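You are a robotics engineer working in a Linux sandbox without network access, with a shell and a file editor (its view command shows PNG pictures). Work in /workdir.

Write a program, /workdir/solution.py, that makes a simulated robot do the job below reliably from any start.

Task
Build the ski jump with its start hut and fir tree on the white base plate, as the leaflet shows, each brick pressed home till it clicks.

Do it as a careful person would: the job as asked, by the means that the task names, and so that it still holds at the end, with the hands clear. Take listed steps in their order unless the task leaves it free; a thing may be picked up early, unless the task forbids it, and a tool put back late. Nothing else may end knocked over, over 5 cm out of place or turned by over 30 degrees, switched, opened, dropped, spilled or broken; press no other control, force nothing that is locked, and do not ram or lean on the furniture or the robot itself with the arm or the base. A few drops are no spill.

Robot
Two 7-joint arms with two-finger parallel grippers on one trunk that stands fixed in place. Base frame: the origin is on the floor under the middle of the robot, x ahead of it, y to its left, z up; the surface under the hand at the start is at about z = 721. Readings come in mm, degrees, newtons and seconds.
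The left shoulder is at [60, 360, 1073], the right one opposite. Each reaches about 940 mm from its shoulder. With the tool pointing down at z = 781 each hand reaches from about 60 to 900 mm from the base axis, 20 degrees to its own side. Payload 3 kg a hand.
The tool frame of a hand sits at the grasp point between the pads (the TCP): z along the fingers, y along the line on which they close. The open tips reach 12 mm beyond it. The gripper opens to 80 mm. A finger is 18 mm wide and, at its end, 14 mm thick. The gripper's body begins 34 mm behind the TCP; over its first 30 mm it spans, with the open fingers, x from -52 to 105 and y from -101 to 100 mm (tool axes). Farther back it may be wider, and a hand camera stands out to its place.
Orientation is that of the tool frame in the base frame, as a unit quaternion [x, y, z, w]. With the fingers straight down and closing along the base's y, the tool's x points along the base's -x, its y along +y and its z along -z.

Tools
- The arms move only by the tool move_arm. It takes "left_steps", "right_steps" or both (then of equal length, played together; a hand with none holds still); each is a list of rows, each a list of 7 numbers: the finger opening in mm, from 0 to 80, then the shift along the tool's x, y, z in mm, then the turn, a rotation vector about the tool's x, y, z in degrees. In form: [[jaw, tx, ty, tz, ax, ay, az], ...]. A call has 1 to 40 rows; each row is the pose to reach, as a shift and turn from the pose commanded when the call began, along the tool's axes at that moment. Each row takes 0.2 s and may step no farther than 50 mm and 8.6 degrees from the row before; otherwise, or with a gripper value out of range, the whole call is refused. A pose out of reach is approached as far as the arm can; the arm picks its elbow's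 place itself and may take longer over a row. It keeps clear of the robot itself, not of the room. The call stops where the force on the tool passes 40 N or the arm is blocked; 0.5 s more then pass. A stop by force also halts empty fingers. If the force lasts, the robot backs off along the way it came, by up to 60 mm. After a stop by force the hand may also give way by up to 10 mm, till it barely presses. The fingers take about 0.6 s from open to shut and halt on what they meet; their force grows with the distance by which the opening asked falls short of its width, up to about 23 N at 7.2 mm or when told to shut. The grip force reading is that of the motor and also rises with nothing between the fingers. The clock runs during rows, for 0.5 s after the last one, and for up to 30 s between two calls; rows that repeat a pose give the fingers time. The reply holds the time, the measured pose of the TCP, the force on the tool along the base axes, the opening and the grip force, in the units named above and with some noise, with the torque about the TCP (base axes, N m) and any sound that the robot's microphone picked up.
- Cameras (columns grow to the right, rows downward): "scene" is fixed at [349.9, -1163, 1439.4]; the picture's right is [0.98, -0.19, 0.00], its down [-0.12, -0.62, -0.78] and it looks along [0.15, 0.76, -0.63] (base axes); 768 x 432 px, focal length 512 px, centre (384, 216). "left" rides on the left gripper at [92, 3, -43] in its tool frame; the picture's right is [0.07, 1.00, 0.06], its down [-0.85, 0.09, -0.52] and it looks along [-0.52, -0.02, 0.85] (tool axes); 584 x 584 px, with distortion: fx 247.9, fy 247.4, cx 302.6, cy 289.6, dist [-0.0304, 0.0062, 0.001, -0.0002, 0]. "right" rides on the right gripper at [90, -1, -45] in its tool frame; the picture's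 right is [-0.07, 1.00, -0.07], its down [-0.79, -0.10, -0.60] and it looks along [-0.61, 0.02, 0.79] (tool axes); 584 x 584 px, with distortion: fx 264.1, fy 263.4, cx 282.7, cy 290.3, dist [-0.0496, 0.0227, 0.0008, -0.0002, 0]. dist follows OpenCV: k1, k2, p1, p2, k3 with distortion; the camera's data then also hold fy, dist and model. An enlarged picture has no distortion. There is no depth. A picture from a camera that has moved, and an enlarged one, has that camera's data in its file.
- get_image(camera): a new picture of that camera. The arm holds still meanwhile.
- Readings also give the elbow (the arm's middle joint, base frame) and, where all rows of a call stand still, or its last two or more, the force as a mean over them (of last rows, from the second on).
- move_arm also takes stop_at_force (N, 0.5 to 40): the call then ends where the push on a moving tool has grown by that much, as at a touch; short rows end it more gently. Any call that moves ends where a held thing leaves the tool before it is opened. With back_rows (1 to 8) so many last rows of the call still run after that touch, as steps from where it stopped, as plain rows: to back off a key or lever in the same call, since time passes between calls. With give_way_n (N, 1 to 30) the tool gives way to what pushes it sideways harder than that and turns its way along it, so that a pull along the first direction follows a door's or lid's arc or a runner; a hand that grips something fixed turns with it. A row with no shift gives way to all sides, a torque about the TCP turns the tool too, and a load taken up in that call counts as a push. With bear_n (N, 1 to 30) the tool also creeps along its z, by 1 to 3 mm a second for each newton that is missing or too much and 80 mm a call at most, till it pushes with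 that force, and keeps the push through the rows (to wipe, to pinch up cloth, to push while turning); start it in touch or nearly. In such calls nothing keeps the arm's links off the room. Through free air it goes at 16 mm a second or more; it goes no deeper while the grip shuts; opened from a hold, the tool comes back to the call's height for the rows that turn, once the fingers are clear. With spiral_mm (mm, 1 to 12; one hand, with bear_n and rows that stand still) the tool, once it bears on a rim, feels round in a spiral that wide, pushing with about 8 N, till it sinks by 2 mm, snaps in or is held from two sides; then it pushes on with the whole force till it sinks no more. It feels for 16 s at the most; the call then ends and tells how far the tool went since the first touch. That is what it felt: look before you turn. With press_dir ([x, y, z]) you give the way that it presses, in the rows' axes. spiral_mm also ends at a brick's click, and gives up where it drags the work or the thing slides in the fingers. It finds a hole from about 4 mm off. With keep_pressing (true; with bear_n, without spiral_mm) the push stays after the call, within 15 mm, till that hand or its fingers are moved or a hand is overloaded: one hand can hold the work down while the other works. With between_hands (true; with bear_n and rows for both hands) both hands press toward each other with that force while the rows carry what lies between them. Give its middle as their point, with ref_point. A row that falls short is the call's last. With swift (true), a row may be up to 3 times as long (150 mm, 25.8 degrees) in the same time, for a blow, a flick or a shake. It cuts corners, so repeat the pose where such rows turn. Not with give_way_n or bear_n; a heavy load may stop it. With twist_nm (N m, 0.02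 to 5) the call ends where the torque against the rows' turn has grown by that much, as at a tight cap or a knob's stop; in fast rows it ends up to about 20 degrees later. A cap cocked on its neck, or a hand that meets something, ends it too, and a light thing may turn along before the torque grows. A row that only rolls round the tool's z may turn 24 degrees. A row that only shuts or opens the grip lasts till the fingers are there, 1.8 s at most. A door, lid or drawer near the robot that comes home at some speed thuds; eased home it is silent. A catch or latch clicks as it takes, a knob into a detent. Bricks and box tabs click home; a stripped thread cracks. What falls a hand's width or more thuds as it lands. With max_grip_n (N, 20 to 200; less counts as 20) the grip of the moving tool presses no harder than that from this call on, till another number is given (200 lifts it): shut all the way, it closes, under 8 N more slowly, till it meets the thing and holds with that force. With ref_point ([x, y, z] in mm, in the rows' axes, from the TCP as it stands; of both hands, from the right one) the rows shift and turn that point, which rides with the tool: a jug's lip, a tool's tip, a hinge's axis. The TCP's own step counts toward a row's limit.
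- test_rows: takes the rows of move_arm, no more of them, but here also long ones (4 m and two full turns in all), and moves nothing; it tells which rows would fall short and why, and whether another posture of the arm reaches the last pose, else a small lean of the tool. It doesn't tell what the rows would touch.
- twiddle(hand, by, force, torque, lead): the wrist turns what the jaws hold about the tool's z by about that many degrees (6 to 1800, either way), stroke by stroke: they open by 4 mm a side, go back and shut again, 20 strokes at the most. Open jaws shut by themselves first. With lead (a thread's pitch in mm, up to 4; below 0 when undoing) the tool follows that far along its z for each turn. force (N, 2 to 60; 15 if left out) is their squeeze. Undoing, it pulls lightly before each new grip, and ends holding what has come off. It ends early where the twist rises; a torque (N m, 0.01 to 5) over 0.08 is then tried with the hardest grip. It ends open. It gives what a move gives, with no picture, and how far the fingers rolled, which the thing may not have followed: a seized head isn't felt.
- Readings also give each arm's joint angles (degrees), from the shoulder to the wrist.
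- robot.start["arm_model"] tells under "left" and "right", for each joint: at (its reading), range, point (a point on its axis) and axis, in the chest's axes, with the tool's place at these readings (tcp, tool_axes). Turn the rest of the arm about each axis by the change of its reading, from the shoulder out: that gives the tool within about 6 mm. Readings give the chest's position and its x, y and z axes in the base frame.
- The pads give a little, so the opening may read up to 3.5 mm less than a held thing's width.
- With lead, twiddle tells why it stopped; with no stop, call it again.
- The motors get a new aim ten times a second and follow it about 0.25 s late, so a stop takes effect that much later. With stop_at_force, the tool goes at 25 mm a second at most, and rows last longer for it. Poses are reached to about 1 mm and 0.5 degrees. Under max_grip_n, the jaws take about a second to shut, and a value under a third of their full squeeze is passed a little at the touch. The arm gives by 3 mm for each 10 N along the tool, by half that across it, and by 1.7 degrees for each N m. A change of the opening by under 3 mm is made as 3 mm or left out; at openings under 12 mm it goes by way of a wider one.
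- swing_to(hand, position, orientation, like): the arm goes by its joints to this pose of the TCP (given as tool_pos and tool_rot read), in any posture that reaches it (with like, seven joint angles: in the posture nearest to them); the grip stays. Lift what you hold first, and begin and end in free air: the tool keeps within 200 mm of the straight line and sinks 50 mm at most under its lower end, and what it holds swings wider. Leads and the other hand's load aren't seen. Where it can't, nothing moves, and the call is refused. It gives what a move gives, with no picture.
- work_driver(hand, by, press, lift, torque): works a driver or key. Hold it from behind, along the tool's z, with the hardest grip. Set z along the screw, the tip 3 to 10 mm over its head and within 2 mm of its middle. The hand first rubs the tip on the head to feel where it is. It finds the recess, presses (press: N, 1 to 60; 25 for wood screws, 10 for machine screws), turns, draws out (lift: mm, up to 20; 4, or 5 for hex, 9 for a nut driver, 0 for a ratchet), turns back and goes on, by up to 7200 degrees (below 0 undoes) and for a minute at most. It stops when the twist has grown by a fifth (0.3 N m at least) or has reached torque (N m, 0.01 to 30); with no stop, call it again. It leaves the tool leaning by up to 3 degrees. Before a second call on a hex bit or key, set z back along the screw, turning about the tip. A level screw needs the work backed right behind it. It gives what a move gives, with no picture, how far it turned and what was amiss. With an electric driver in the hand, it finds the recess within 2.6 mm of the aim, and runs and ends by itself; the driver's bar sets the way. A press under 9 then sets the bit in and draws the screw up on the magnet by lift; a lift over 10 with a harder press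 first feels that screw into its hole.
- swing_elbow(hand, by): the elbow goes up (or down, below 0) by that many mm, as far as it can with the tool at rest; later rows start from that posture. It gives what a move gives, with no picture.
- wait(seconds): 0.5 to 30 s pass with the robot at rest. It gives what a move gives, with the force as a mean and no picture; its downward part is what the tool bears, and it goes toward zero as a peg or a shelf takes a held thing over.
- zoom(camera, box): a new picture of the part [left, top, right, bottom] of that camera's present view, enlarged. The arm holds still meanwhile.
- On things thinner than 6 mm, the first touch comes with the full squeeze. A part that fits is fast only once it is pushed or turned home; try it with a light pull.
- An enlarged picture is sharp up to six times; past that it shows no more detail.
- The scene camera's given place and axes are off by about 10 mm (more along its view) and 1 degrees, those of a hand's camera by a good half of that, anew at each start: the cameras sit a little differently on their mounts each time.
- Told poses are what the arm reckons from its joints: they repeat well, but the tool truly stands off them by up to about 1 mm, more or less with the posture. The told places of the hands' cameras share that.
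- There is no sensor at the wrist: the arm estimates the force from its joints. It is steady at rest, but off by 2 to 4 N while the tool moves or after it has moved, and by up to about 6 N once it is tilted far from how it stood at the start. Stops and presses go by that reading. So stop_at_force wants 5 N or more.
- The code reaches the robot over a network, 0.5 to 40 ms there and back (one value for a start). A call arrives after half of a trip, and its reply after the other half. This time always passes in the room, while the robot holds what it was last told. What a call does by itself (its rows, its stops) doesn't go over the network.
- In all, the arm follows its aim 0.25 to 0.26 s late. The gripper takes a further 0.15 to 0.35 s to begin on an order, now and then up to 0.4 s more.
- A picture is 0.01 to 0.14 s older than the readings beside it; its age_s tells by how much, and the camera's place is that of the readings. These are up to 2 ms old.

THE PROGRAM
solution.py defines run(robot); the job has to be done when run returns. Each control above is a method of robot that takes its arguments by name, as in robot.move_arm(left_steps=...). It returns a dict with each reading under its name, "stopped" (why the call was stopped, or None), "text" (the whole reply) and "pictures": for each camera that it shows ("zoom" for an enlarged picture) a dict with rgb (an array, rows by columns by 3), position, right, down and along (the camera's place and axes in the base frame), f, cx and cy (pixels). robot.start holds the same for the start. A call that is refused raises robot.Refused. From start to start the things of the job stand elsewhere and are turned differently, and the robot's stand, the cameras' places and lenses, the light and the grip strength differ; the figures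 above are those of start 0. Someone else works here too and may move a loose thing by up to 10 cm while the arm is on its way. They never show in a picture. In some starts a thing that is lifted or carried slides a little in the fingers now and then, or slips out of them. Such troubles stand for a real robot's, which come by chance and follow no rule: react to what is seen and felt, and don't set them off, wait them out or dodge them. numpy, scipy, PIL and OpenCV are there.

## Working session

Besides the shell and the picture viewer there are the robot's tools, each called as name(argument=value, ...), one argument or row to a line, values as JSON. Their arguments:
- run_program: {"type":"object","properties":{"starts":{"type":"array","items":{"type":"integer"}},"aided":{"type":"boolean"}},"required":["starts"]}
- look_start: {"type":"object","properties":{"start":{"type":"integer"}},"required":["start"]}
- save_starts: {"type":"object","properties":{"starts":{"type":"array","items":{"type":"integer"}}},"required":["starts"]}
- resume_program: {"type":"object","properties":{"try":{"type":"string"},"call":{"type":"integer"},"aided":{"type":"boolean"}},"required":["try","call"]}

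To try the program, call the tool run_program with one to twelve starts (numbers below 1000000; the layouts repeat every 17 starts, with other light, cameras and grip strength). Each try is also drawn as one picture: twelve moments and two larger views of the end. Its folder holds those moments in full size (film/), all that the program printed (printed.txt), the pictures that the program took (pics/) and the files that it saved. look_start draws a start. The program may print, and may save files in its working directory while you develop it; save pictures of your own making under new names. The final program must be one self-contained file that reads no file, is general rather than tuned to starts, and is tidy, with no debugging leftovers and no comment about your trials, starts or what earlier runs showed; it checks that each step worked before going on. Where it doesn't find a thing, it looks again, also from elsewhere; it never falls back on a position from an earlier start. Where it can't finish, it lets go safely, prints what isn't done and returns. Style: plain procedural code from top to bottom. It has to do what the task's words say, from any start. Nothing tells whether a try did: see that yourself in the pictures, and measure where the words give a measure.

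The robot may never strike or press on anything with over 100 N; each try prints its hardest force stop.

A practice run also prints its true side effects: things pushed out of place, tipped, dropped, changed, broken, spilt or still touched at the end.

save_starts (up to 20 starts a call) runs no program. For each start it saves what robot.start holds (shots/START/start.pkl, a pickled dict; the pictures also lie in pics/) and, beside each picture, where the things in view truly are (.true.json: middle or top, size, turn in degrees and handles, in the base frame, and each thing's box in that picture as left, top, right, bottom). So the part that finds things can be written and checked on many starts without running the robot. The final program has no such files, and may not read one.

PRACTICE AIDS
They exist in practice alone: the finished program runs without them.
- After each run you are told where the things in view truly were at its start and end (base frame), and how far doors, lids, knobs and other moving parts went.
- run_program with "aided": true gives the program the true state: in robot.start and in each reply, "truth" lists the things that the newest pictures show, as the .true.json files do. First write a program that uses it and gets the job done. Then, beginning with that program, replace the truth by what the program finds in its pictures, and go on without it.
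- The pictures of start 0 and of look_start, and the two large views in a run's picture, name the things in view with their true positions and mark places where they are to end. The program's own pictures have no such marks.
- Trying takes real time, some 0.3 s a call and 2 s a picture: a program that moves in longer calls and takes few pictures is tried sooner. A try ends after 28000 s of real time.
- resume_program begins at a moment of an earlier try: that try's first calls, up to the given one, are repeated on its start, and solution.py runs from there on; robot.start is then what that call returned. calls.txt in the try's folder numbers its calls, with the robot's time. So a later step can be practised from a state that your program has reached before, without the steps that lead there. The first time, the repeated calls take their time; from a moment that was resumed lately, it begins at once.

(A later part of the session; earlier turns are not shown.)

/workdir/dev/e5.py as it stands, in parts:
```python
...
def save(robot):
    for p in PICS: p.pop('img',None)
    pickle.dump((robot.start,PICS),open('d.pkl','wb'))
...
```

run_program(
  starts=[2000,2001,2002,2003,2004,2005,2006,2007,2008,2009,2010,2011],
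)

```text
start 2000: the program ran to its end; ended at 703 s after 539 calls; force stops 0; side effects: none; picture: runs/049_start2000/film.png
truly, at the start (base frame, mm): white base plate middle [622.0, -359.0, 721.0], turned 152.0 degrees; grey two-by-four brick middle [709.0, -624.0, 728.0], turned -47.0 degrees; grey two-by-two brick middle [866.0, -692.0, 728.0], turned 130.0 degrees; blue two-by-three sloped brick middle [483.0, -258.0, 728.0], turned 0.0 degrees; red two-by-four brick middle [383.0, -58.0, 728.0], turned -47.0 degrees; blue two-by-three sloped brick middle [653.0, -530.0, 728.0], turned 126.0 degrees; grey two-by-two brick middle [434.0, -126.0, 728.0], turned 114.0 degrees; blue two-by-three sloped brick middle [776.0, -623.0, 728.0], turned -85.0 degrees; blue one-by-two building tile middle [433.0, -217.0, 719.0], turned -85.0 degrees; orange two-by-two sloped brick middle [572.0, -116.0, 728.0], turned 127.0 degrees; yellow three-by-four building plate middle [814.0, -490.0, 721.0], turned -73.0 degrees; red one-by-two window frame middle [693.0, -505.0, 737.0], turned -62.0 degrees; red one-by-two window frame middle [514.0, -105.0, 737.0], turned 146.0 degrees; black two-by-four building plate middle [339.0, -125.0, 721.0], turned -76.0 degrees; brown two-by-two brick middle [591.0, -192.0, 728.0], turned -27.0 degrees; red two-by-two sloped brick middle [437.0, -19.0, 728.0], turned 167.0 degrees
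truly, at the end (base frame, mm): white base plate middle [619.0, -361.0, 721.0], turned 150.0 degrees; grey two-by-four brick middle [548.0, -356.0, 734.0], turned 150.0 degrees; grey two-by-two brick middle [534.0, -348.0, 773.0], turned 60.0 degrees; blue two-by-three sloped brick middle [597.0, -384.0, 753.0], turned -30.0 degrees; red two-by-four brick middle [548.0, -356.0, 753.0], turned 150.0 degrees; blue two-by-three sloped brick middle [569.0, -368.0, 773.0], turned -30.0 degrees; grey two-by-two brick middle [590.0, -380.0, 734.0], turned -30.0 degrees; blue two-by-three sloped brick middle [624.0, -400.0, 734.0], turned -30.0 degrees; blue one-by-two building tile middle [652.0, -416.0, 726.0], turned 60.0 degrees; orange two-by-two sloped brick middle [673.0, -428.0, 734.0], turned 150.0 degrees; yellow three-by-four building plate middle [541.0, -352.0, 785.0], turned -120.0 degrees; red one-by-two window frame middle [546.0, -328.0, 808.0], turned -30.0 degrees; red one-by-two window frame middle [522.0, -369.0, 808.0], turned 150.0 degrees; black two-by-four building plate middle [534.0, -349.0, 830.0], turned -120.0 degrees; brown two-by-two brick middle [677.0, -357.0, 734.0], turned -30.0 degrees; red two-by-two sloped brick middle [542.0, -335.0, 843.0], turned 60.0 degrees
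The ski jump, the start hut and the fir tree are built.

start 2001: the program ran to its end; ended at 707 s after 544 calls; force stops 0; side effects: none; picture: runs/049_start2001/film.png
truly, at the start (base frame, mm): white base plate middle [655.0, -306.0, 720.0], turned 157.0 degrees; grey two-by-four brick middle [518.0, -33.0, 727.0], turned 138.0 degrees; grey two-by-two brick middle [529.0, -158.0, 727.0], turned 158.0 degrees; blue two-by-three sloped brick middle [419.0, -206.0, 727.0], turned -19.0 degrees; red two-by-four brick middle [721.0, -527.0, 727.0], turned 132.0 degrees; blue two-by-three sloped brick middle [804.0, -627.0, 727.0], turned -53.0 degrees; grey two-by-two brick middle [607.0, -85.0, 727.0], turned 141.0 degrees; blue two-by-three sloped brick middle [887.0, -544.0, 727.0], turned 110.0 degrees; blue one-by-two building tile middle [388.0, -88.0, 718.0], turned -24.0 degrees; orange two-by-two sloped brick middle [662.0, -461.0, 727.0], turned 115.0 degrees; yellow three-by-four building plate middle [903.0, -449.0, 720.0], turned -56.0 degrees; red one-by-two window frame middle [739.0, -426.0, 736.0], turned -96.0 degrees; red one-by-two window frame middle [454.0, -28.0, 736.0], turned 136.0 degrees; black two-by-four building plate middle [332.0, -55.0, 720.0], turned -70.0 degrees; brown two-by-two brick middle [433.0, -147.0, 727.0], turned -71.0 degrees; red two-by-two sloped brick middle [503.0, -207.0, 727.0], turned 105.0 degrees
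truly, at the end (base frame, mm): white base plate middle [656.0, -307.0, 720.0], turned 156.0 degrees; grey two-by-four brick middle [584.0, -311.0, 733.0], turned -24.0 degrees; grey two-by-two brick middle [628.0, -330.0, 733.0], turned -114.0 degrees; blue two-by-three sloped brick middle [665.0, -346.0, 733.0], turned -24.0 degrees; red two-by-four brick middle [584.0, -311.0, 752.0], turned 156.0 degrees; blue two-by-three sloped brick middle [636.0, -333.0, 753.0], turned -24.0 degrees; grey two-by-two brick middle [570.0, -304.0, 772.0], turned 66.0 degrees; blue two-by-three sloped brick middle [606.0, -320.0, 772.0], turned -24.0 degrees; blue one-by-two building tile middle [694.0, -359.0, 725.0], turned 66.0 degrees; orange two-by-two sloped brick middle [716.0, -369.0, 733.0], turned 156.0 degrees; yellow three-by-four building plate middle [577.0, -307.0, 784.0], turned -114.0 degrees; red one-by-two window frame middle [560.0, -326.0, 807.0], turned -24.0 degrees; red one-by-two window frame middle [580.0, -282.0, 807.0], turned 156.0 degrees; black two-by-four building plate middle [570.0, -304.0, 829.0], turned -114.0 degrees; brown two-by-two brick middle [713.0, -297.0, 733.0], turned -24.0 degrees; red two-by-two sloped brick middle [563.0, -319.0, 842.0], turned -114.0 degrees
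The ski jump, the start hut and the fir tree are built.

start 2002: the program ran to its end; ended at 664 s after 501 calls; force stops 0; side effects: none; picture: runs/049_start2002/film.png
truly, at the start (base frame, mm): white base plate middle [609.0, -373.0, 720.0], turned 117.0 degrees; grey two-by-four brick middle [522.0, -64.0, 726.0], turned -51.0 degrees; grey two-by-two brick middle [446.0, -162.0, 726.0], turned 118.0 degrees; blue two-by-three sloped brick middle [325.0, -111.0, 726.0], turned -87.0 degrees; red two-by-four brick middle [447.0, -256.0, 726.0], turned -72.0 degrees; blue two-by-three sloped brick middle [553.0, -606.0, 726.0], turned 97.0 degrees; grey two-by-two brick middle [482.0, -347.0, 726.0], turned 138.0 degrees; blue two-by-three sloped brick middle [544.0, -210.0, 726.0], turned 110.0 degrees; blue one-by-two building tile middle [391.0, -371.0, 718.0], turned -90.0 degrees; orange two-by-two sloped brick middle [770.0, -533.0, 726.0], turned 113.0 degrees; yellow three-by-four building plate middle [718.0, -577.0, 720.0], turned -53.0 degrees; red one-by-two window frame middle [553.0, -533.0, 736.0], turned -86.0 degrees; red one-by-two window frame middle [402.0, -261.0, 736.0], turned 113.0 degrees; black two-by-four building plate middle [282.0, -178.0, 720.0], turned -63.0 degrees; brown two-by-two brick middle [854.0, -735.0, 726.0], turned -75.0 degrees; red two-by-two sloped brick middle [660.0, -627.0, 726.0], turned 124.0 degrees
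truly, at the end (base frame, mm): white base plate middle [606.0, -371.0, 720.0], turned 116.0 degrees; grey two-by-four brick middle [549.0, -328.0, 733.0], turned 116.0 degrees; grey two-by-two brick middle [542.0, -313.0, 771.0], turned -64.0 degrees; blue two-by-three sloped brick middle [587.0, -407.0, 733.0], turned -64.0 degrees; red two-by-four brick middle [549.0, -327.0, 752.0], turned -64.0 degrees; blue two-by-three sloped brick middle [560.0, -349.0, 771.0], turned -64.0 degrees; grey two-by-two brick middle [570.0, -371.0, 733.0], turned 26.0 degrees; blue two-by-three sloped brick middle [573.0, -378.0, 752.0], turned -64.0 degrees; blue one-by-two building tile middle [601.0, -436.0, 724.0], turned 26.0 degrees; orange two-by-two sloped brick middle [612.0, -457.0, 733.0], turned 116.0 degrees; yellow three-by-four building plate middle [546.0, -320.0, 784.0], turned -154.0 degrees; red one-by-two window frame middle [564.0, -303.0, 806.0], turned -64.0 degrees; red one-by-two window frame middle [521.0, -323.0, 807.0], turned 116.0 degrees; black two-by-four building plate middle [543.0, -313.0, 829.0], turned -154.0 degrees; red two-by-two sloped brick middle [557.0, -306.0, 842.0], turned 26.0 degrees; red two-by-two sloped brick middle [528.0, -320.0, 842.0], turned -154.0 degrees
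The ski jump, the start hut and the fir tree are built.

start 2003: the program ran to its end; ended at 660 s after 523 calls; force stops 0; side effects: none; picture: runs/049_start2003/film.png
truly, at the start (base frame, mm): white base plate middle [599.0, -369.0, 728.0], turned 121.0 degrees; grey two-by-four brick middle [839.0, -716.0, 735.0], turned 153.0 degrees; grey two-by-two brick middle [492.0, -161.0, 735.0], turned 125.0 degrees; blue two-by-three sloped brick middle [449.0, -207.0, 735.0], turned 147.0 degrees; red two-by-four brick middle [454.0, -15.0, 735.0], turned -54.0 degrees; blue two-by-three sloped brick middle [393.0, -276.0, 735.0], turned 135.0 degrees; grey two-by-two brick middle [797.0, -626.0, 735.0], turned 108.0 degrees; blue two-by-three sloped brick middle [646.0, -575.0, 735.0], turned -62.0 degrees; blue one-by-two building tile middle [364.0, -158.0, 726.0], turned -108.0 degrees; orange two-by-two sloped brick middle [453.0, -301.0, 735.0], turned 122.0 degrees; yellow three-by-four building plate middle [296.0, -136.0, 728.0], turned -43.0 degrees; red one-by-two window frame middle [605.0, -521.0, 744.0], turned -36.0 degrees; red one-by-two window frame middle [433.0, -74.0, 744.0], turned 107.0 degrees; black two-by-four building plate middle [812.0, -459.0, 728.0], turned -52.0 degrees; brown two-by-two brick middle [676.0, -633.0, 735.0], turned -62.0 degrees; red two-by-two sloped brick middle [764.0, -534.0, 735.0], turned 145.0 degrees
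truly, at the end (base frame, mm): white base plate middle [599.0, -374.0, 728.0], turned 121.0 degrees; grey two-by-four brick middle [539.0, -336.0, 741.0], turned 121.0 degrees; grey two-by-two brick middle [563.0, -377.0, 741.0], turned -59.0 degrees; blue two-by-three sloped brick middle [568.0, -384.0, 760.0], turned -59.0 degrees; red two-by-four brick middle [539.0, -336.0, 760.0], turned -59.0 degrees; blue two-by-three sloped brick middle [551.0, -356.0, 780.0], turned -59.0 degrees; blue two-by-three sloped brick middle [584.0, -411.0, 741.0], turned -59.0 degrees; blue one-by-two building tile middle [601.0, -438.0, 733.0], turned -149.0 degrees; orange two-by-two sloped brick middle [613.0, -459.0, 741.0], turned 121.0 degrees; yellow three-by-four building plate middle [535.0, -329.0, 792.0], turned -149.0 degrees; red one-by-two window frame middle [551.0, -309.0, 815.0], turned -59.0 degrees; red one-by-two window frame middle [510.0, -334.0, 815.0], turned -59.0 degrees; black two-by-four building plate middle [531.0, -322.0, 837.0], turned -149.0 degrees; red two-by-two sloped brick middle [545.0, -313.0, 850.0], turned 31.0 degrees; red two-by-two sloped brick middle [517.0, -330.0, 850.0], turned -149.0 degrees; green four-by-four building plate middle [651.0, -398.0, 754.0], turned -59.0 degrees
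The ski jump, the start hut and the fir tree are built.

start 2004: the program ran to its end; ended at 619 s after 497 calls; force stops 0; side effects: none; picture: runs/049_start2004/film.png
truly, at the start (base frame, mm): white base plate middle [666.0, -414.0, 715.0], turned 123.0 degrees; grey two-by-four brick middle [411.0, -223.0, 722.0], turned 107.0 degrees; grey two-by-two brick middle [605.0, -228.0, 722.0], turned 139.0 degrees; blue two-by-three sloped brick middle [663.0, -655.0, 722.0], turned -122.0 degrees; red two-by-four brick middle [487.0, -109.0, 722.0], turned 121.0 degrees; blue two-by-three sloped brick middle [536.0, -170.0, 722.0], turned -45.0 degrees; grey two-by-two brick middle [505.0, -369.0, 722.0], turned 159.0 degrees; blue two-by-three sloped brick middle [619.0, -700.0, 722.0], turned -56.0 degrees; blue one-by-two building tile middle [491.0, -284.0, 713.0], turned -60.0 degrees; orange two-by-two sloped brick middle [687.0, -761.0, 722.0], turned 144.0 degrees; yellow three-by-four building plate middle [583.0, -523.0, 715.0], turned -58.0 degrees; red one-by-two window frame middle [775.0, -575.0, 731.0], turned -39.0 degrees; red one-by-two window frame middle [403.0, -294.0, 731.0], turned 130.0 degrees; black two-by-four building plate middle [318.0, -200.0, 715.0], turned -63.0 degrees; brown two-by-two brick middle [762.0, -784.0, 722.0], turned -62.0 degrees; red two-by-two sloped brick middle [358.0, -103.0, 722.0], turned 98.0 degrees
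truly, at the end (base frame, mm): white base plate middle [667.0, -412.0, 715.0], turned 123.0 degrees; grey two-by-four brick middle [605.0, -376.0, 728.0], turned -57.0 degrees; grey two-by-two brick middle [597.0, -362.0, 767.0], turned -57.0 degrees; blue two-by-three sloped brick middle [653.0, -450.0, 728.0], turned -57.0 degrees; red two-by-four brick middle [605.0, -376.0, 747.0], turned -57.0 degrees; blue two-by-three sloped brick middle [618.0, -396.0, 767.0], turned -57.0 degrees; grey two-by-two brick middle [631.0, -416.0, 728.0], turned 33.0 degrees; blue two-by-three sloped brick middle [636.0, -423.0, 747.0], turned -57.0 degrees; blue one-by-two building tile middle [670.0, -477.0, 720.0], turned 33.0 degrees; orange two-by-two sloped brick middle [683.0, -497.0, 728.0], turned 123.0 degrees; yellow three-by-four building plate middle [601.0, -369.0, 779.0], turned -147.0 degrees; red one-by-two window frame middle [577.0, -375.0, 802.0], turned -57.0 degrees; red one-by-two window frame middle [617.0, -349.0, 802.0], turned 123.0 degrees; black two-by-four building plate middle [597.0, -362.0, 824.0], turned -147.0 degrees; red two-by-two sloped brick middle [610.0, -354.0, 837.0], turned 33.0 degrees; red two-by-two sloped brick middle [584.0, -371.0, 837.0], turned -147.0 degrees
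The ski jump, the start hut and the fir tree are built.

start 2005: the program ran to its end; ended at 774 s after 577 calls; force stops 0; side effects: none; picture: runs/049_start2005/film.png
truly, at the start (base frame, mm): white base plate middle [615.0, -345.0, 735.0], turned 130.0 degrees; grey two-by-four brick middle [366.0, -122.0, 741.0], turned 113.0 degrees; grey two-by-two brick middle [482.0, -354.0, 741.0], turned 138.0 degrees; blue two-by-three sloped brick middle [559.0, -196.0, 741.0], turned -47.0 degrees; red two-by-four brick middle [728.0, -771.0, 741.0], turned -65.0 degrees; blue two-by-three sloped brick middle [517.0, -517.0, 741.0], turned 95.0 degrees; grey two-by-two brick middle [702.0, -671.0, 741.0], turned 120.0 degrees; blue two-by-three sloped brick middle [585.0, -658.0, 741.0], turned -63.0 degrees; blue one-by-two building tile middle [301.0, -213.0, 732.0], turned -23.0 degrees; orange two-by-two sloped brick middle [755.0, -704.0, 741.0], turned 132.0 degrees; yellow three-by-four building plate middle [750.0, -571.0, 735.0], turned -60.0 degrees; red one-by-two window frame middle [624.0, -554.0, 751.0], turned -51.0 degrees; red one-by-two window frame middle [442.0, -133.0, 751.0], turned 116.0 degrees; black two-by-four building plate middle [278.0, -129.0, 735.0], turned -35.0 degrees; brown two-by-two brick middle [397.0, -199.0, 741.0], turned -46.0 degrees; red two-by-two sloped brick middle [368.0, -279.0, 741.0], turned 86.0 degrees
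truly, at the end (base frame, mm): white base plate middle [615.0, -346.0, 735.0], turned 129.0 degrees; grey two-by-four brick middle [550.0, -317.0, 747.0], turned -51.0 degrees; grey two-by-two brick middle [540.0, -304.0, 786.0], turned -51.0 degrees; blue two-by-three sloped brick middle [565.0, -335.0, 786.0], turned -51.0 degrees; red two-by-four brick middle [550.0, -317.0, 767.0], turned 129.0 degrees; blue two-by-three sloped brick middle [585.0, -360.0, 767.0], turned -51.0 degrees; grey two-by-two brick middle [580.0, -354.0, 747.0], turned -51.0 degrees; blue two-by-three sloped brick middle [605.0, -385.0, 748.0], turned -51.0 degrees; blue one-by-two building tile middle [625.0, -410.0, 739.0], turned 39.0 degrees; orange two-by-two sloped brick middle [641.0, -429.0, 748.0], turned 129.0 degrees; yellow three-by-four building plate middle [545.0, -310.0, 799.0], turned -141.0 degrees; red one-by-two window frame middle [559.0, -289.0, 821.0], turned -51.0 degrees; red one-by-two window frame middle [521.0, -319.0, 821.0], turned 129.0 degrees; black two-by-four building plate middle [540.0, -304.0, 843.0], turned -141.0 degrees; red two-by-two sloped brick middle [552.0, -294.0, 856.0], turned 39.0 degrees; red two-by-two sloped brick middle [528.0, -314.0, 856.0], turned -141.0 degrees
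The ski jump, the start hut and the fir tree are built.

start 2006: the program ran to its end; ended at 633 s after 471 calls; force stops 0; side effects: none; picture: runs/049_start2006/film.png
truly, at the start (base frame, mm): white base plate middle [567.0, -448.0, 727.0], turned 130.0 degrees; grey two-by-four brick middle [541.0, -629.0, 733.0], turned 136.0 degrees; grey two-by-two brick middle [400.0, -418.0, 733.0], turned 82.0 degrees; blue two-by-three sloped brick middle [388.0, -249.0, 733.0], turned -58.0 degrees; red two-by-four brick middle [648.0, -668.0, 733.0], turned -125.0 degrees; blue two-by-three sloped brick middle [701.0, -613.0, 733.0], turned 59.0 degrees; grey two-by-two brick middle [586.0, -704.0, 733.0], turned 142.0 degrees; blue two-by-three sloped brick middle [782.0, -772.0, 733.0], turned -55.0 degrees; blue one-by-two building tile middle [349.0, -337.0, 724.0], turned -86.0 degrees; orange two-by-two sloped brick middle [519.0, -551.0, 733.0], turned 93.0 degrees; yellow three-by-four building plate middle [796.0, -636.0, 727.0], turned 25.0 degrees; red one-by-two window frame middle [641.0, -577.0, 743.0], turned -51.0 degrees; red one-by-two window frame middle [435.0, -138.0, 743.0], turned 139.0 degrees; black two-by-four building plate middle [282.0, -148.0, 727.0], turned -54.0 degrees; brown two-by-two brick middle [484.0, -265.0, 733.0], turned -61.0 degrees; red two-by-two sloped brick middle [527.0, -308.0, 733.0], turned 92.0 degrees
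truly, at the end (base frame, mm): white base plate middle [565.0, -445.0, 727.0], turned 130.0 degrees; grey two-by-four brick middle [500.0, -416.0, 739.0], turned -50.0 degrees; grey two-by-two brick middle [531.0, -453.0, 739.0], turned -50.0 degrees; blue two-by-three sloped brick middle [556.0, -484.0, 740.0], turned -50.0 degrees; red two-by-four brick middle [500.0, -416.0, 759.0], turned 130.0 degrees; blue two-by-three sloped brick middle [536.0, -459.0, 759.0], turned -50.0 degrees; grey two-by-two brick middle [490.0, -404.0, 778.0], turned 40.0 degrees; blue two-by-three sloped brick middle [515.0, -435.0, 778.0], turned -50.0 degrees; blue one-by-two building tile middle [577.0, -508.0, 731.0], turned 40.0 degrees; orange two-by-two sloped brick middle [592.0, -527.0, 739.0], turned 130.0 degrees; yellow three-by-four building plate middle [495.0, -410.0, 791.0], turned 40.0 degrees; red one-by-two window frame middle [508.0, -389.0, 813.0], turned -50.0 degrees; red one-by-two window frame middle [471.0, -419.0, 813.0], turned 130.0 degrees; black two-by-four building plate middle [489.0, -404.0, 835.0], turned 40.0 degrees; brown two-by-two brick middle [621.0, -461.0, 739.0], turned -50.0 degrees; red two-by-two sloped brick middle [477.0, -414.0, 848.0], turned -140.0 degrees
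The ski jump, the start hut and the fir tree are built.

start 2007: the program ran to its end; ended at 722 s after 573 calls; force stops 0; side effects: none; picture: runs/049_start2007/film.png
truly, at the start (base frame, mm): white base plate middle [625.0, -280.0, 730.0], turned 139.0 degrees; grey two-by-four brick middle [364.0, -89.0, 737.0], turned 115.0 degrees; grey two-by-two brick middle [453.0, -278.0, 737.0], turned 144.0 degrees; blue two-by-three sloped brick middle [797.0, -569.0, 737.0], turned -114.0 degrees; red two-by-four brick middle [389.0, -33.0, 737.0], turned -46.0 degrees; blue two-by-three sloped brick middle [673.0, -496.0, 737.0], turned 131.0 degrees; grey two-by-two brick middle [537.0, -36.0, 737.0], turned 152.0 degrees; blue two-by-three sloped brick middle [709.0, -574.0, 737.0], turned -37.0 degrees; blue one-by-two building tile middle [475.0, -133.0, 728.0], turned -49.0 degrees; orange two-by-two sloped brick middle [847.0, -453.0, 737.0], turned 156.0 degrees; yellow three-by-four building plate middle [927.0, -470.0, 730.0], turned -45.0 degrees; red one-by-two window frame middle [657.0, -434.0, 746.0], turned -49.0 degrees; red one-by-two window frame middle [506.0, -85.0, 746.0], turned 138.0 degrees; black two-by-four building plate middle [304.0, -110.0, 730.0], turned -66.0 degrees; brown two-by-two brick middle [456.0, -22.0, 737.0], turned -26.0 degrees; red two-by-two sloped brick middle [525.0, -174.0, 737.0], turned 127.0 degrees
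truly, at the end (base frame, mm): white base plate middle [617.0, -284.0, 730.0], turned 139.0 degrees; grey two-by-four brick middle [548.0, -266.0, 743.0], turned -41.0 degrees; grey two-by-two brick middle [584.0, -298.0, 743.0], turned 49.0 degrees; blue two-by-three sloped brick middle [614.0, -324.0, 743.0], turned -41.0 degrees; red two-by-four brick middle [548.0, -266.0, 762.0], turned 139.0 degrees; blue two-by-three sloped brick middle [590.0, -303.0, 762.0], turned -41.0 degrees; grey two-by-two brick middle [536.0, -256.0, 781.0], turned 139.0 degrees; blue two-by-three sloped brick middle [566.0, -282.0, 781.0], turned -41.0 degrees; blue one-by-two building tile middle [638.0, -345.0, 735.0], turned 49.0 degrees; orange two-by-two sloped brick middle [656.0, -361.0, 743.0], turned 139.0 degrees; yellow three-by-four building plate middle [542.0, -261.0, 794.0], turned -131.0 degrees; red one-by-two window frame middle [551.0, -238.0, 817.0], turned -41.0 degrees; red one-by-two window frame middle [520.0, -274.0, 817.0], turned 139.0 degrees; black two-by-four building plate middle [536.0, -256.0, 839.0], turned -131.0 degrees; brown two-by-two brick middle [674.0, -291.0, 743.0], turned -41.0 degrees; red two-by-two sloped brick middle [546.0, -244.0, 852.0], turned 49.0 degrees
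The ski jump, the start hut and the fir tree are built.

start 2008: the program ran to its end; ended at 679 s after 528 calls; force stops 0; side effects: none; picture: runs/049_start2008/film.png
truly, at the start (base frame, mm): white base plate middle [615.0, -395.0, 726.0], turned 116.0 degrees; grey two-by-four brick middle [824.0, -725.0, 732.0], turned 92.0 degrees; grey two-by-two brick middle [555.0, -217.0, 732.0], turned 140.0 degrees; blue two-by-three sloped brick middle [429.0, -214.0, 732.0], turned -31.0 degrees; red two-by-four brick middle [325.0, -101.0, 732.0], turned -64.0 degrees; blue two-by-three sloped brick middle [485.0, -113.0, 732.0], turned 107.0 degrees; grey two-by-two brick middle [699.0, -666.0, 732.0], turned 119.0 degrees; blue two-by-three sloped brick middle [635.0, -710.0, 732.0], turned 126.0 degrees; blue one-by-two building tile middle [441.0, -131.0, 724.0], turned -40.0 degrees; orange two-by-two sloped brick middle [448.0, -389.0, 732.0], turned 141.0 degrees; yellow three-by-four building plate middle [732.0, -530.0, 726.0], turned -50.0 degrees; red one-by-two window frame middle [524.0, -519.0, 742.0], turned -40.0 degrees; red one-by-two window frame middle [397.0, -252.0, 742.0], turned 150.0 degrees; black two-by-four building plate middle [419.0, -43.0, 726.0], turned -55.0 degrees; brown two-by-two brick middle [492.0, -8.0, 732.0], turned -19.0 degrees; red two-by-two sloped brick middle [589.0, -634.0, 732.0], turned 127.0 degrees
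truly, at the end (base frame, mm): white base plate middle [612.0, -395.0, 726.0], turned 116.0 degrees; grey two-by-four brick middle [555.0, -351.0, 739.0], turned -64.0 degrees; grey two-by-two brick middle [548.0, -337.0, 777.0], turned 26.0 degrees; blue two-by-three sloped brick middle [565.0, -373.0, 777.0], turned -64.0 degrees; red two-by-four brick middle [555.0, -351.0, 758.0], turned -64.0 degrees; blue two-by-three sloped brick middle [579.0, -401.0, 758.0], turned -64.0 degrees; grey two-by-two brick middle [576.0, -394.0, 739.0], turned 26.0 degrees; blue two-by-three sloped brick middle [593.0, -430.0, 739.0], turned -64.0 degrees; blue one-by-two building tile middle [607.0, -459.0, 730.0], turned 26.0 degrees; orange two-by-two sloped brick middle [618.0, -480.0, 739.0], turned 116.0 degrees; yellow three-by-four building plate middle [551.0, -344.0, 790.0], turned -154.0 degrees; red one-by-two window frame middle [570.0, -326.0, 812.0], turned -64.0 degrees; red one-by-two window frame middle [526.0, -347.0, 813.0], turned 116.0 degrees; black two-by-four building plate middle [548.0, -336.0, 835.0], turned -154.0 degrees; brown two-by-two brick middle [661.0, -424.0, 739.0], turned -64.0 degrees; red two-by-two sloped brick middle [563.0, -329.0, 848.0], turned 26.0 degrees
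The ski jump, the start hut and the fir tree are built.

start 2009: the program ran to its end; ended at 734 s after 545 calls; force stops 0; side effects: none; picture: runs/049_start2009/film.png
truly, at the start (base frame, mm): white base plate middle [656.0, -310.0, 723.0], turned 138.0 degrees; grey two-by-four brick middle [448.0, 43.0, 730.0], turned 149.0 degrees; grey two-by-two brick middle [666.0, -492.0, 730.0], turned 178.0 degrees; blue two-by-three sloped brick middle [773.0, -396.0, 730.0], turned -134.0 degrees; red two-by-four brick middle [362.0, -36.0, 730.0], turned -44.0 degrees; blue two-by-three sloped brick middle [457.0, -112.0, 730.0], turned 143.0 degrees; grey two-by-two brick middle [898.0, -533.0, 730.0], turned 168.0 degrees; blue two-by-three sloped brick middle [714.0, -549.0, 730.0], turned -38.0 degrees; blue one-by-two building tile middle [367.0, -102.0, 721.0], turned -61.0 degrees; orange two-by-two sloped brick middle [404.0, -192.0, 730.0], turned 120.0 degrees; yellow three-by-four building plate middle [840.0, -341.0, 723.0], turned -41.0 degrees; red one-by-two window frame middle [723.0, -456.0, 739.0], turned -65.0 degrees; red one-by-two window frame middle [463.0, -24.0, 739.0], turned 113.0 degrees; black two-by-four building plate middle [302.0, -75.0, 723.0], turned -64.0 degrees; brown two-by-two brick middle [550.0, -192.0, 730.0], turned -72.0 degrees; red two-by-two sloped brick middle [570.0, -134.0, 730.0], turned 145.0 degrees
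truly, at the end (base frame, mm): white base plate middle [652.0, -309.0, 723.0], turned 139.0 degrees; grey two-by-four brick middle [582.0, -292.0, 736.0], turned -41.0 degrees; grey two-by-two brick middle [619.0, -323.0, 736.0], turned 49.0 degrees; blue two-by-three sloped brick middle [649.0, -349.0, 736.0], turned -41.0 degrees; red two-by-four brick middle [582.0, -292.0, 755.0], turned 139.0 degrees; blue two-by-three sloped brick middle [625.0, -328.0, 755.0], turned -41.0 degrees; grey two-by-two brick middle [570.0, -281.0, 775.0], turned -41.0 degrees; blue two-by-three sloped brick middle [601.0, -307.0, 775.0], turned -40.0 degrees; blue one-by-two building tile middle [673.0, -370.0, 728.0], turned -130.0 degrees; orange two-by-two sloped brick middle [692.0, -386.0, 736.0], turned 139.0 degrees; yellow three-by-four building plate middle [576.0, -287.0, 787.0], turned -131.0 degrees; red one-by-two window frame middle [555.0, -299.0, 810.0], turned -41.0 degrees; red one-by-two window frame middle [586.0, -263.0, 810.0], turned -41.0 degrees; black two-by-four building plate middle [570.0, -281.0, 832.0], turned -131.0 degrees; brown two-by-two brick middle [709.0, -316.0, 736.0], turned -41.0 degrees; red two-by-two sloped brick middle [581.0, -269.0, 845.0], turned 49.0 degrees
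The ski jump, the start hut and the fir tree are built.

start 2010: the program ran to its end; ended at 741 s after 574 calls; force stops 0; side effects: none; picture: runs/049_start2010/film.png
truly, at the start (base frame, mm): white base plate middle [667.0, -317.0, 727.0], turned 133.0 degrees; grey two-by-four brick middle [774.0, -736.0, 733.0], turned 126.0 degrees; grey two-by-two brick middle [512.0, -231.0, 733.0], turned 133.0 degrees; blue two-by-three sloped brick middle [681.0, -670.0, 733.0], turned -22.0 degrees; red two-by-four brick middle [638.0, -599.0, 733.0], turned 138.0 degrees; blue two-by-three sloped brick middle [556.0, -526.0, 733.0], turned 110.0 degrees; grey two-by-two brick middle [742.0, -618.0, 733.0], turned 149.0 degrees; blue two-by-three sloped brick middle [474.0, -6.0, 733.0], turned 117.0 degrees; blue one-by-two building tile middle [456.0, -208.0, 725.0], turned -86.0 degrees; orange two-by-two sloped brick middle [366.0, -42.0, 733.0], turned 130.0 degrees; yellow three-by-four building plate middle [300.0, -151.0, 727.0], turned -45.0 degrees; red one-by-two window frame middle [662.0, -564.0, 743.0], turned -47.0 degrees; red one-by-two window frame middle [455.0, -158.0, 743.0], turned 113.0 degrees; black two-by-four building plate middle [784.0, -449.0, 727.0], turned -75.0 degrees; brown two-by-two brick middle [503.0, -114.0, 733.0], turned -30.0 degrees; red two-by-two sloped brick middle [446.0, -324.0, 733.0], turned 123.0 degrees
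truly, at the end (base frame, mm): white base plate middle [663.0, -319.0, 727.0], turned 133.0 degrees; grey two-by-four brick middle [596.0, -295.0, 740.0], turned -47.0 degrees; grey two-by-two brick middle [629.0, -329.0, 740.0], turned -47.0 degrees; blue two-by-three sloped brick middle [613.0, -312.0, 778.0], turned -47.0 degrees; red two-by-four brick middle [596.0, -295.0, 759.0], turned 133.0 degrees; blue two-by-three sloped brick middle [657.0, -358.0, 740.0], turned -47.0 degrees; blue two-by-three sloped brick middle [635.0, -335.0, 759.0], turned -47.0 degrees; blue one-by-two building tile middle [679.0, -382.0, 731.0], turned 44.0 degrees; orange two-by-two sloped brick middle [695.0, -399.0, 740.0], turned 134.0 degrees; yellow three-by-four building plate middle [591.0, -289.0, 791.0], turned -137.0 degrees; red one-by-two window frame middle [603.0, -266.0, 813.0], turned -47.0 degrees; red one-by-two window frame middle [568.0, -299.0, 813.0], turned 133.0 degrees; black two-by-four building plate middle [585.0, -283.0, 836.0], turned -137.0 degrees; brown two-by-two brick middle [720.0, -332.0, 740.0], turned -47.0 degrees; red two-by-two sloped brick middle [597.0, -272.0, 849.0], turned 43.0 degrees; red two-by-two sloped brick middle [574.0, -294.0, 849.0], turned -136.0 degrees
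The ski jump, the start hut and the fir tree are built.

start 2011: the program ran to its end; ended at 674 s after 542 calls; force stops 0; side effects: none; picture: runs/049_start2011/film.png
truly, at the start (base frame, mm): white base plate middle [622.0, -431.0, 729.0], turned 121.0 degrees; grey two-by-four brick middle [750.0, -777.0, 736.0], turned -23.0 degrees; grey two-by-two brick middle [486.0, -231.0, 736.0], turned 116.0 degrees; blue two-by-three sloped brick middle [417.0, -62.0, 736.0], turned 102.0 degrees; red two-by-four brick middle [346.0, -141.0, 736.0], turned 138.0 degrees; blue two-by-three sloped brick middle [577.0, -613.0, 736.0], turned 114.0 degrees; grey two-by-two brick middle [538.0, -308.0, 736.0], turned 123.0 degrees; blue two-by-three sloped brick middle [393.0, -313.0, 736.0], turned 48.0 degrees; blue one-by-two building tile middle [343.0, -274.0, 727.0], turned -59.0 degrees; orange two-by-two sloped brick middle [711.0, -586.0, 736.0], turned 155.0 degrees; yellow three-by-four building plate middle [307.0, -192.0, 729.0], turned 129.0 degrees; red one-by-two window frame middle [535.0, -546.0, 745.0], turned -54.0 degrees; red one-by-two window frame middle [535.0, -83.0, 745.0], turned 105.0 degrees; black two-by-four building plate middle [737.0, -406.0, 729.0], turned 90.0 degrees; brown two-by-two brick middle [640.0, -595.0, 736.0], turned -50.0 degrees; red two-by-two sloped brick middle [638.0, -692.0, 736.0], turned 153.0 degrees
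truly, at the end (base frame, mm): white base plate middle [620.0, -437.0, 729.0], turned 118.0 degrees; grey two-by-four brick middle [562.0, -396.0, 742.0], turned -62.0 degrees; grey two-by-two brick middle [585.0, -439.0, 742.0], turned -62.0 degrees; blue two-by-three sloped brick middle [604.0, -474.0, 742.0], turned -62.0 degrees; red two-by-four brick middle [562.0, -396.0, 761.0], turned 118.0 degrees; blue two-by-three sloped brick middle [573.0, -417.0, 781.0], turned -62.0 degrees; grey two-by-two brick middle [554.0, -382.0, 781.0], turned 28.0 degrees; blue two-by-three sloped brick middle [588.0, -446.0, 761.0], turned -62.0 degrees; blue one-by-two building tile middle [619.0, -502.0, 734.0], turned 28.0 degrees; orange two-by-two sloped brick middle [630.0, -523.0, 742.0], turned 118.0 degrees; yellow three-by-four building plate middle [558.0, -389.0, 793.0], turned 28.0 degrees; red one-by-two window frame middle [576.0, -371.0, 816.0], turned -62.0 degrees; red one-by-two window frame middle [533.0, -393.0, 816.0], turned -62.0 degrees; black two-by-four building plate middle [555.0, -382.0, 838.0], turned 28.0 degrees; brown two-by-two brick middle [671.0, -464.0, 742.0], turned 29.0 degrees; red two-by-two sloped brick middle [569.0, -374.0, 851.0], turned 28.0 degrees
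The ski jump, the start hut and the fir tree are built.
```

```bash
cd /workdir && ls runs/049_start2000 runs/049_start2000/film && head -20 runs/049_start2000/calls.txt && cat > /tmp/mont.py <<'E'
import glob,sys
from PIL import Image, ImageDraw
runs=sorted(glob.glob('runs/%s_start*'%sys.argv[1]))
W=Image.new('RGB',(4*480,3*480))
for i,r in enumerate(runs):
    f=sorted(glob.glob(r+'/pics/*_zoom.png'))[-1]
    im=Image.open(f).convert('RGB'); im.thumbnail((480,480))
    ImageDraw.Draw(im).text((5,5),r.split('_')[-1],fill=(255,0,255))
    W.paste(im,((i%4)*480,(i//4)*480))
W.save('/tmp/m.png')
E
python /tmp/mont.py 049; for r in runs/049_*; do echo $r $(cat $r/printed.txt | wc -l) $(ls $r/pics/*.png | wc -l); done
```

```text
runs/049_start2000:
calls.txt
film
film.png
pics
printed.txt
solution.py

runs/049_start2000/film:
00_0s.png
01_26s.png
02_66s.png
03_94s.png
04_119s.png
05_181s.png
06_224s.png
07_311s.png
08_386s.png
09_478s.png
10_661s.png
11_703s.png
1 3.2 s move_arm
2 5.1 s move_arm
3 5.2 s zoom
4 5.3 s zoom
5 7.4 s move_arm
6 7.4 s zoom
7 11.5 s move_arm
8 11.5 s zoom
9 15.4 s move_arm
10 15.4 s zoom
11 17.4 s move_arm
12 17.4 s zoom
13 20.1 s move_arm
14 20.1 s zoom
15 22.2 s move_arm
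16 22.3 s zoom
17 25.8 s move_arm
18 25.8 s zoom
19 30.1 s move_arm
20 30.2 s zoom
runs/049_start2000 1 120
runs/049_start2001 1 130
runs/049_start2002 1 116
runs/049_start2003 1 119
runs/049_start2004 1 115
runs/049_start2005 1 151
runs/049_start2006 1 111
runs/049_start2007 1 129
runs/049_start2008 1 121
runs/049_start2009 1 131
runs/049_start2010 1 138
runs/049_start2011 1 119
```

View /tmp/m.png

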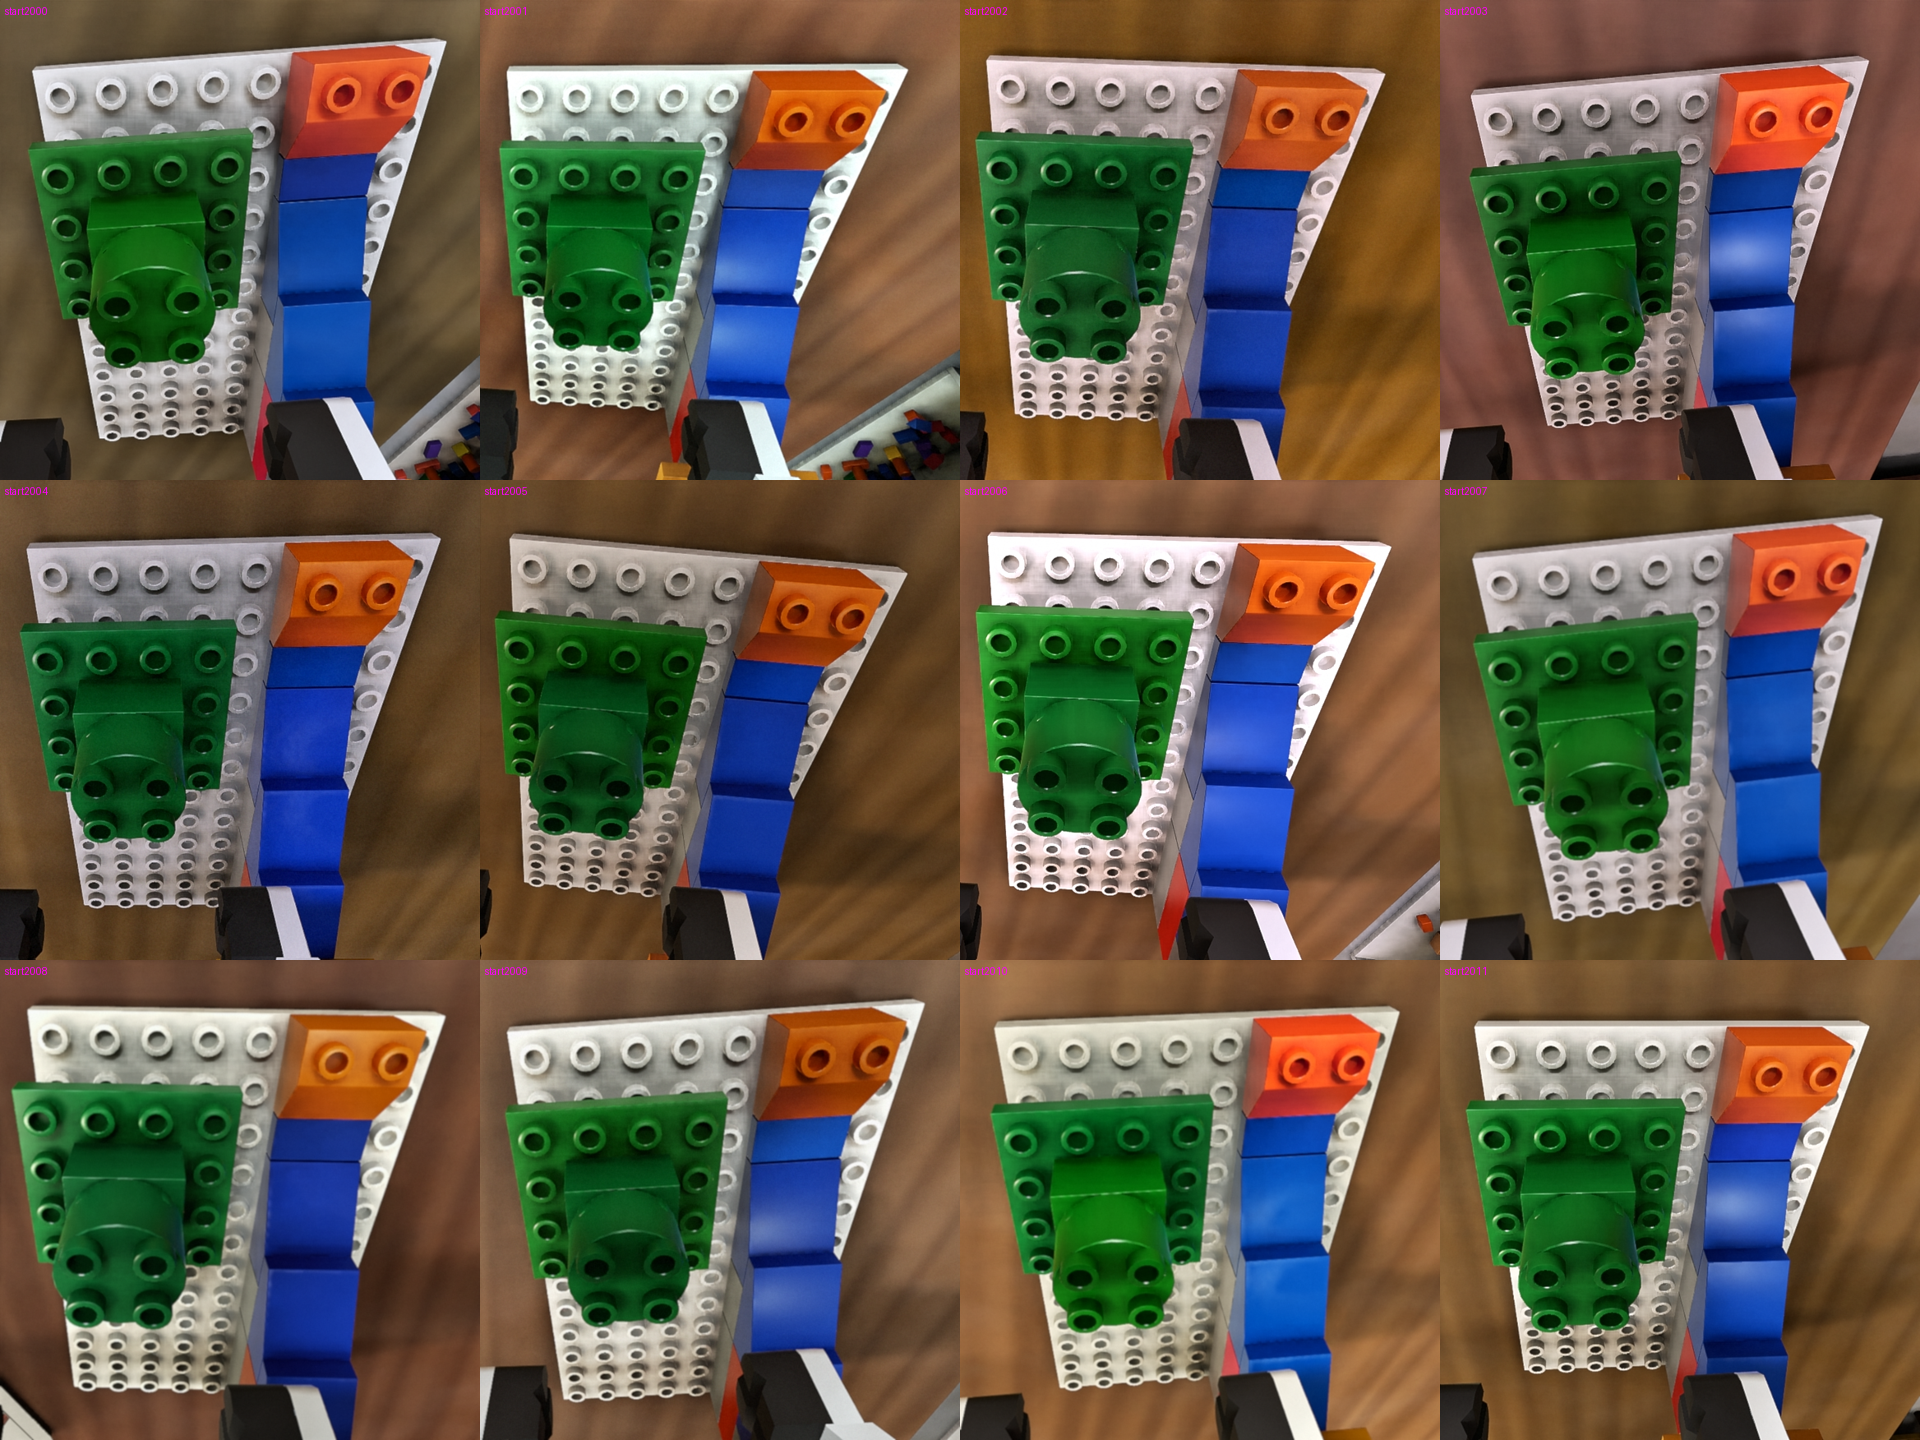

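```bash
cd /workdir && python -c "
from PIL import Image
im=Image.open('runs/049_start2005/film.png'); print(im.size)
print(Image.open('runs/049_start2005/film/'+sorted(__import__('os').listdir('runs/049_start2005/film'))[-1]).size)"; ls runs/049_start2005/pics | head -8; cat runs/049_start2005/pics/$(ls runs/049_start2005/pics | grep json | sed -n 10p); cat dev/sheet2.py
```

```text
(1280, 1000)
(640, 400)
000_left.json
000_left.png
000_right.json
000_right.png
000_scene.json
000_scene.png
004_zoom.json
004_zoom.png
{"position": [612.3, -346.5, 946.2], "right": [-0.6997, 0.7142, -0.0207], "down": [0.6933, 0.6857, 0.2217], "along": [0.1725, 0.1407, -0.9749], "f": 431.5, "cx": 273.5, "cy": 411.5, "age_s": 0.069}import sys,glob,os
from PIL import Image, ImageDraw
rows=[a.split(':') for a in sys.argv[2:]]
W=200; N=9
M=Image.new('RGB',(N*W,len(rows)*W))
for r,(run,first) in enumerate(rows):
    f=[x for x in sorted(glob.glob(f'/workdir/runs/{run}/pics/*_zoom.png')) if int(os.path.basename(x).split('_')[0])]
    k=next(i for i,x in enumerate(f) if int(os.path.basename(x).split('_')[0])>=int(first))
    for c,x in enumerate(f[k-4:k+5]):
        im=Image.open(x).convert('RGB').resize((W,W),Image.LANCZOS)
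        ImageDraw.Draw(im).text((3,3),run[-4:]+' '+os.path.basename(x)[:3],fill='yellow')
        M.paste(im,(c*W,r*W))
M.save(sys.argv[1])
```

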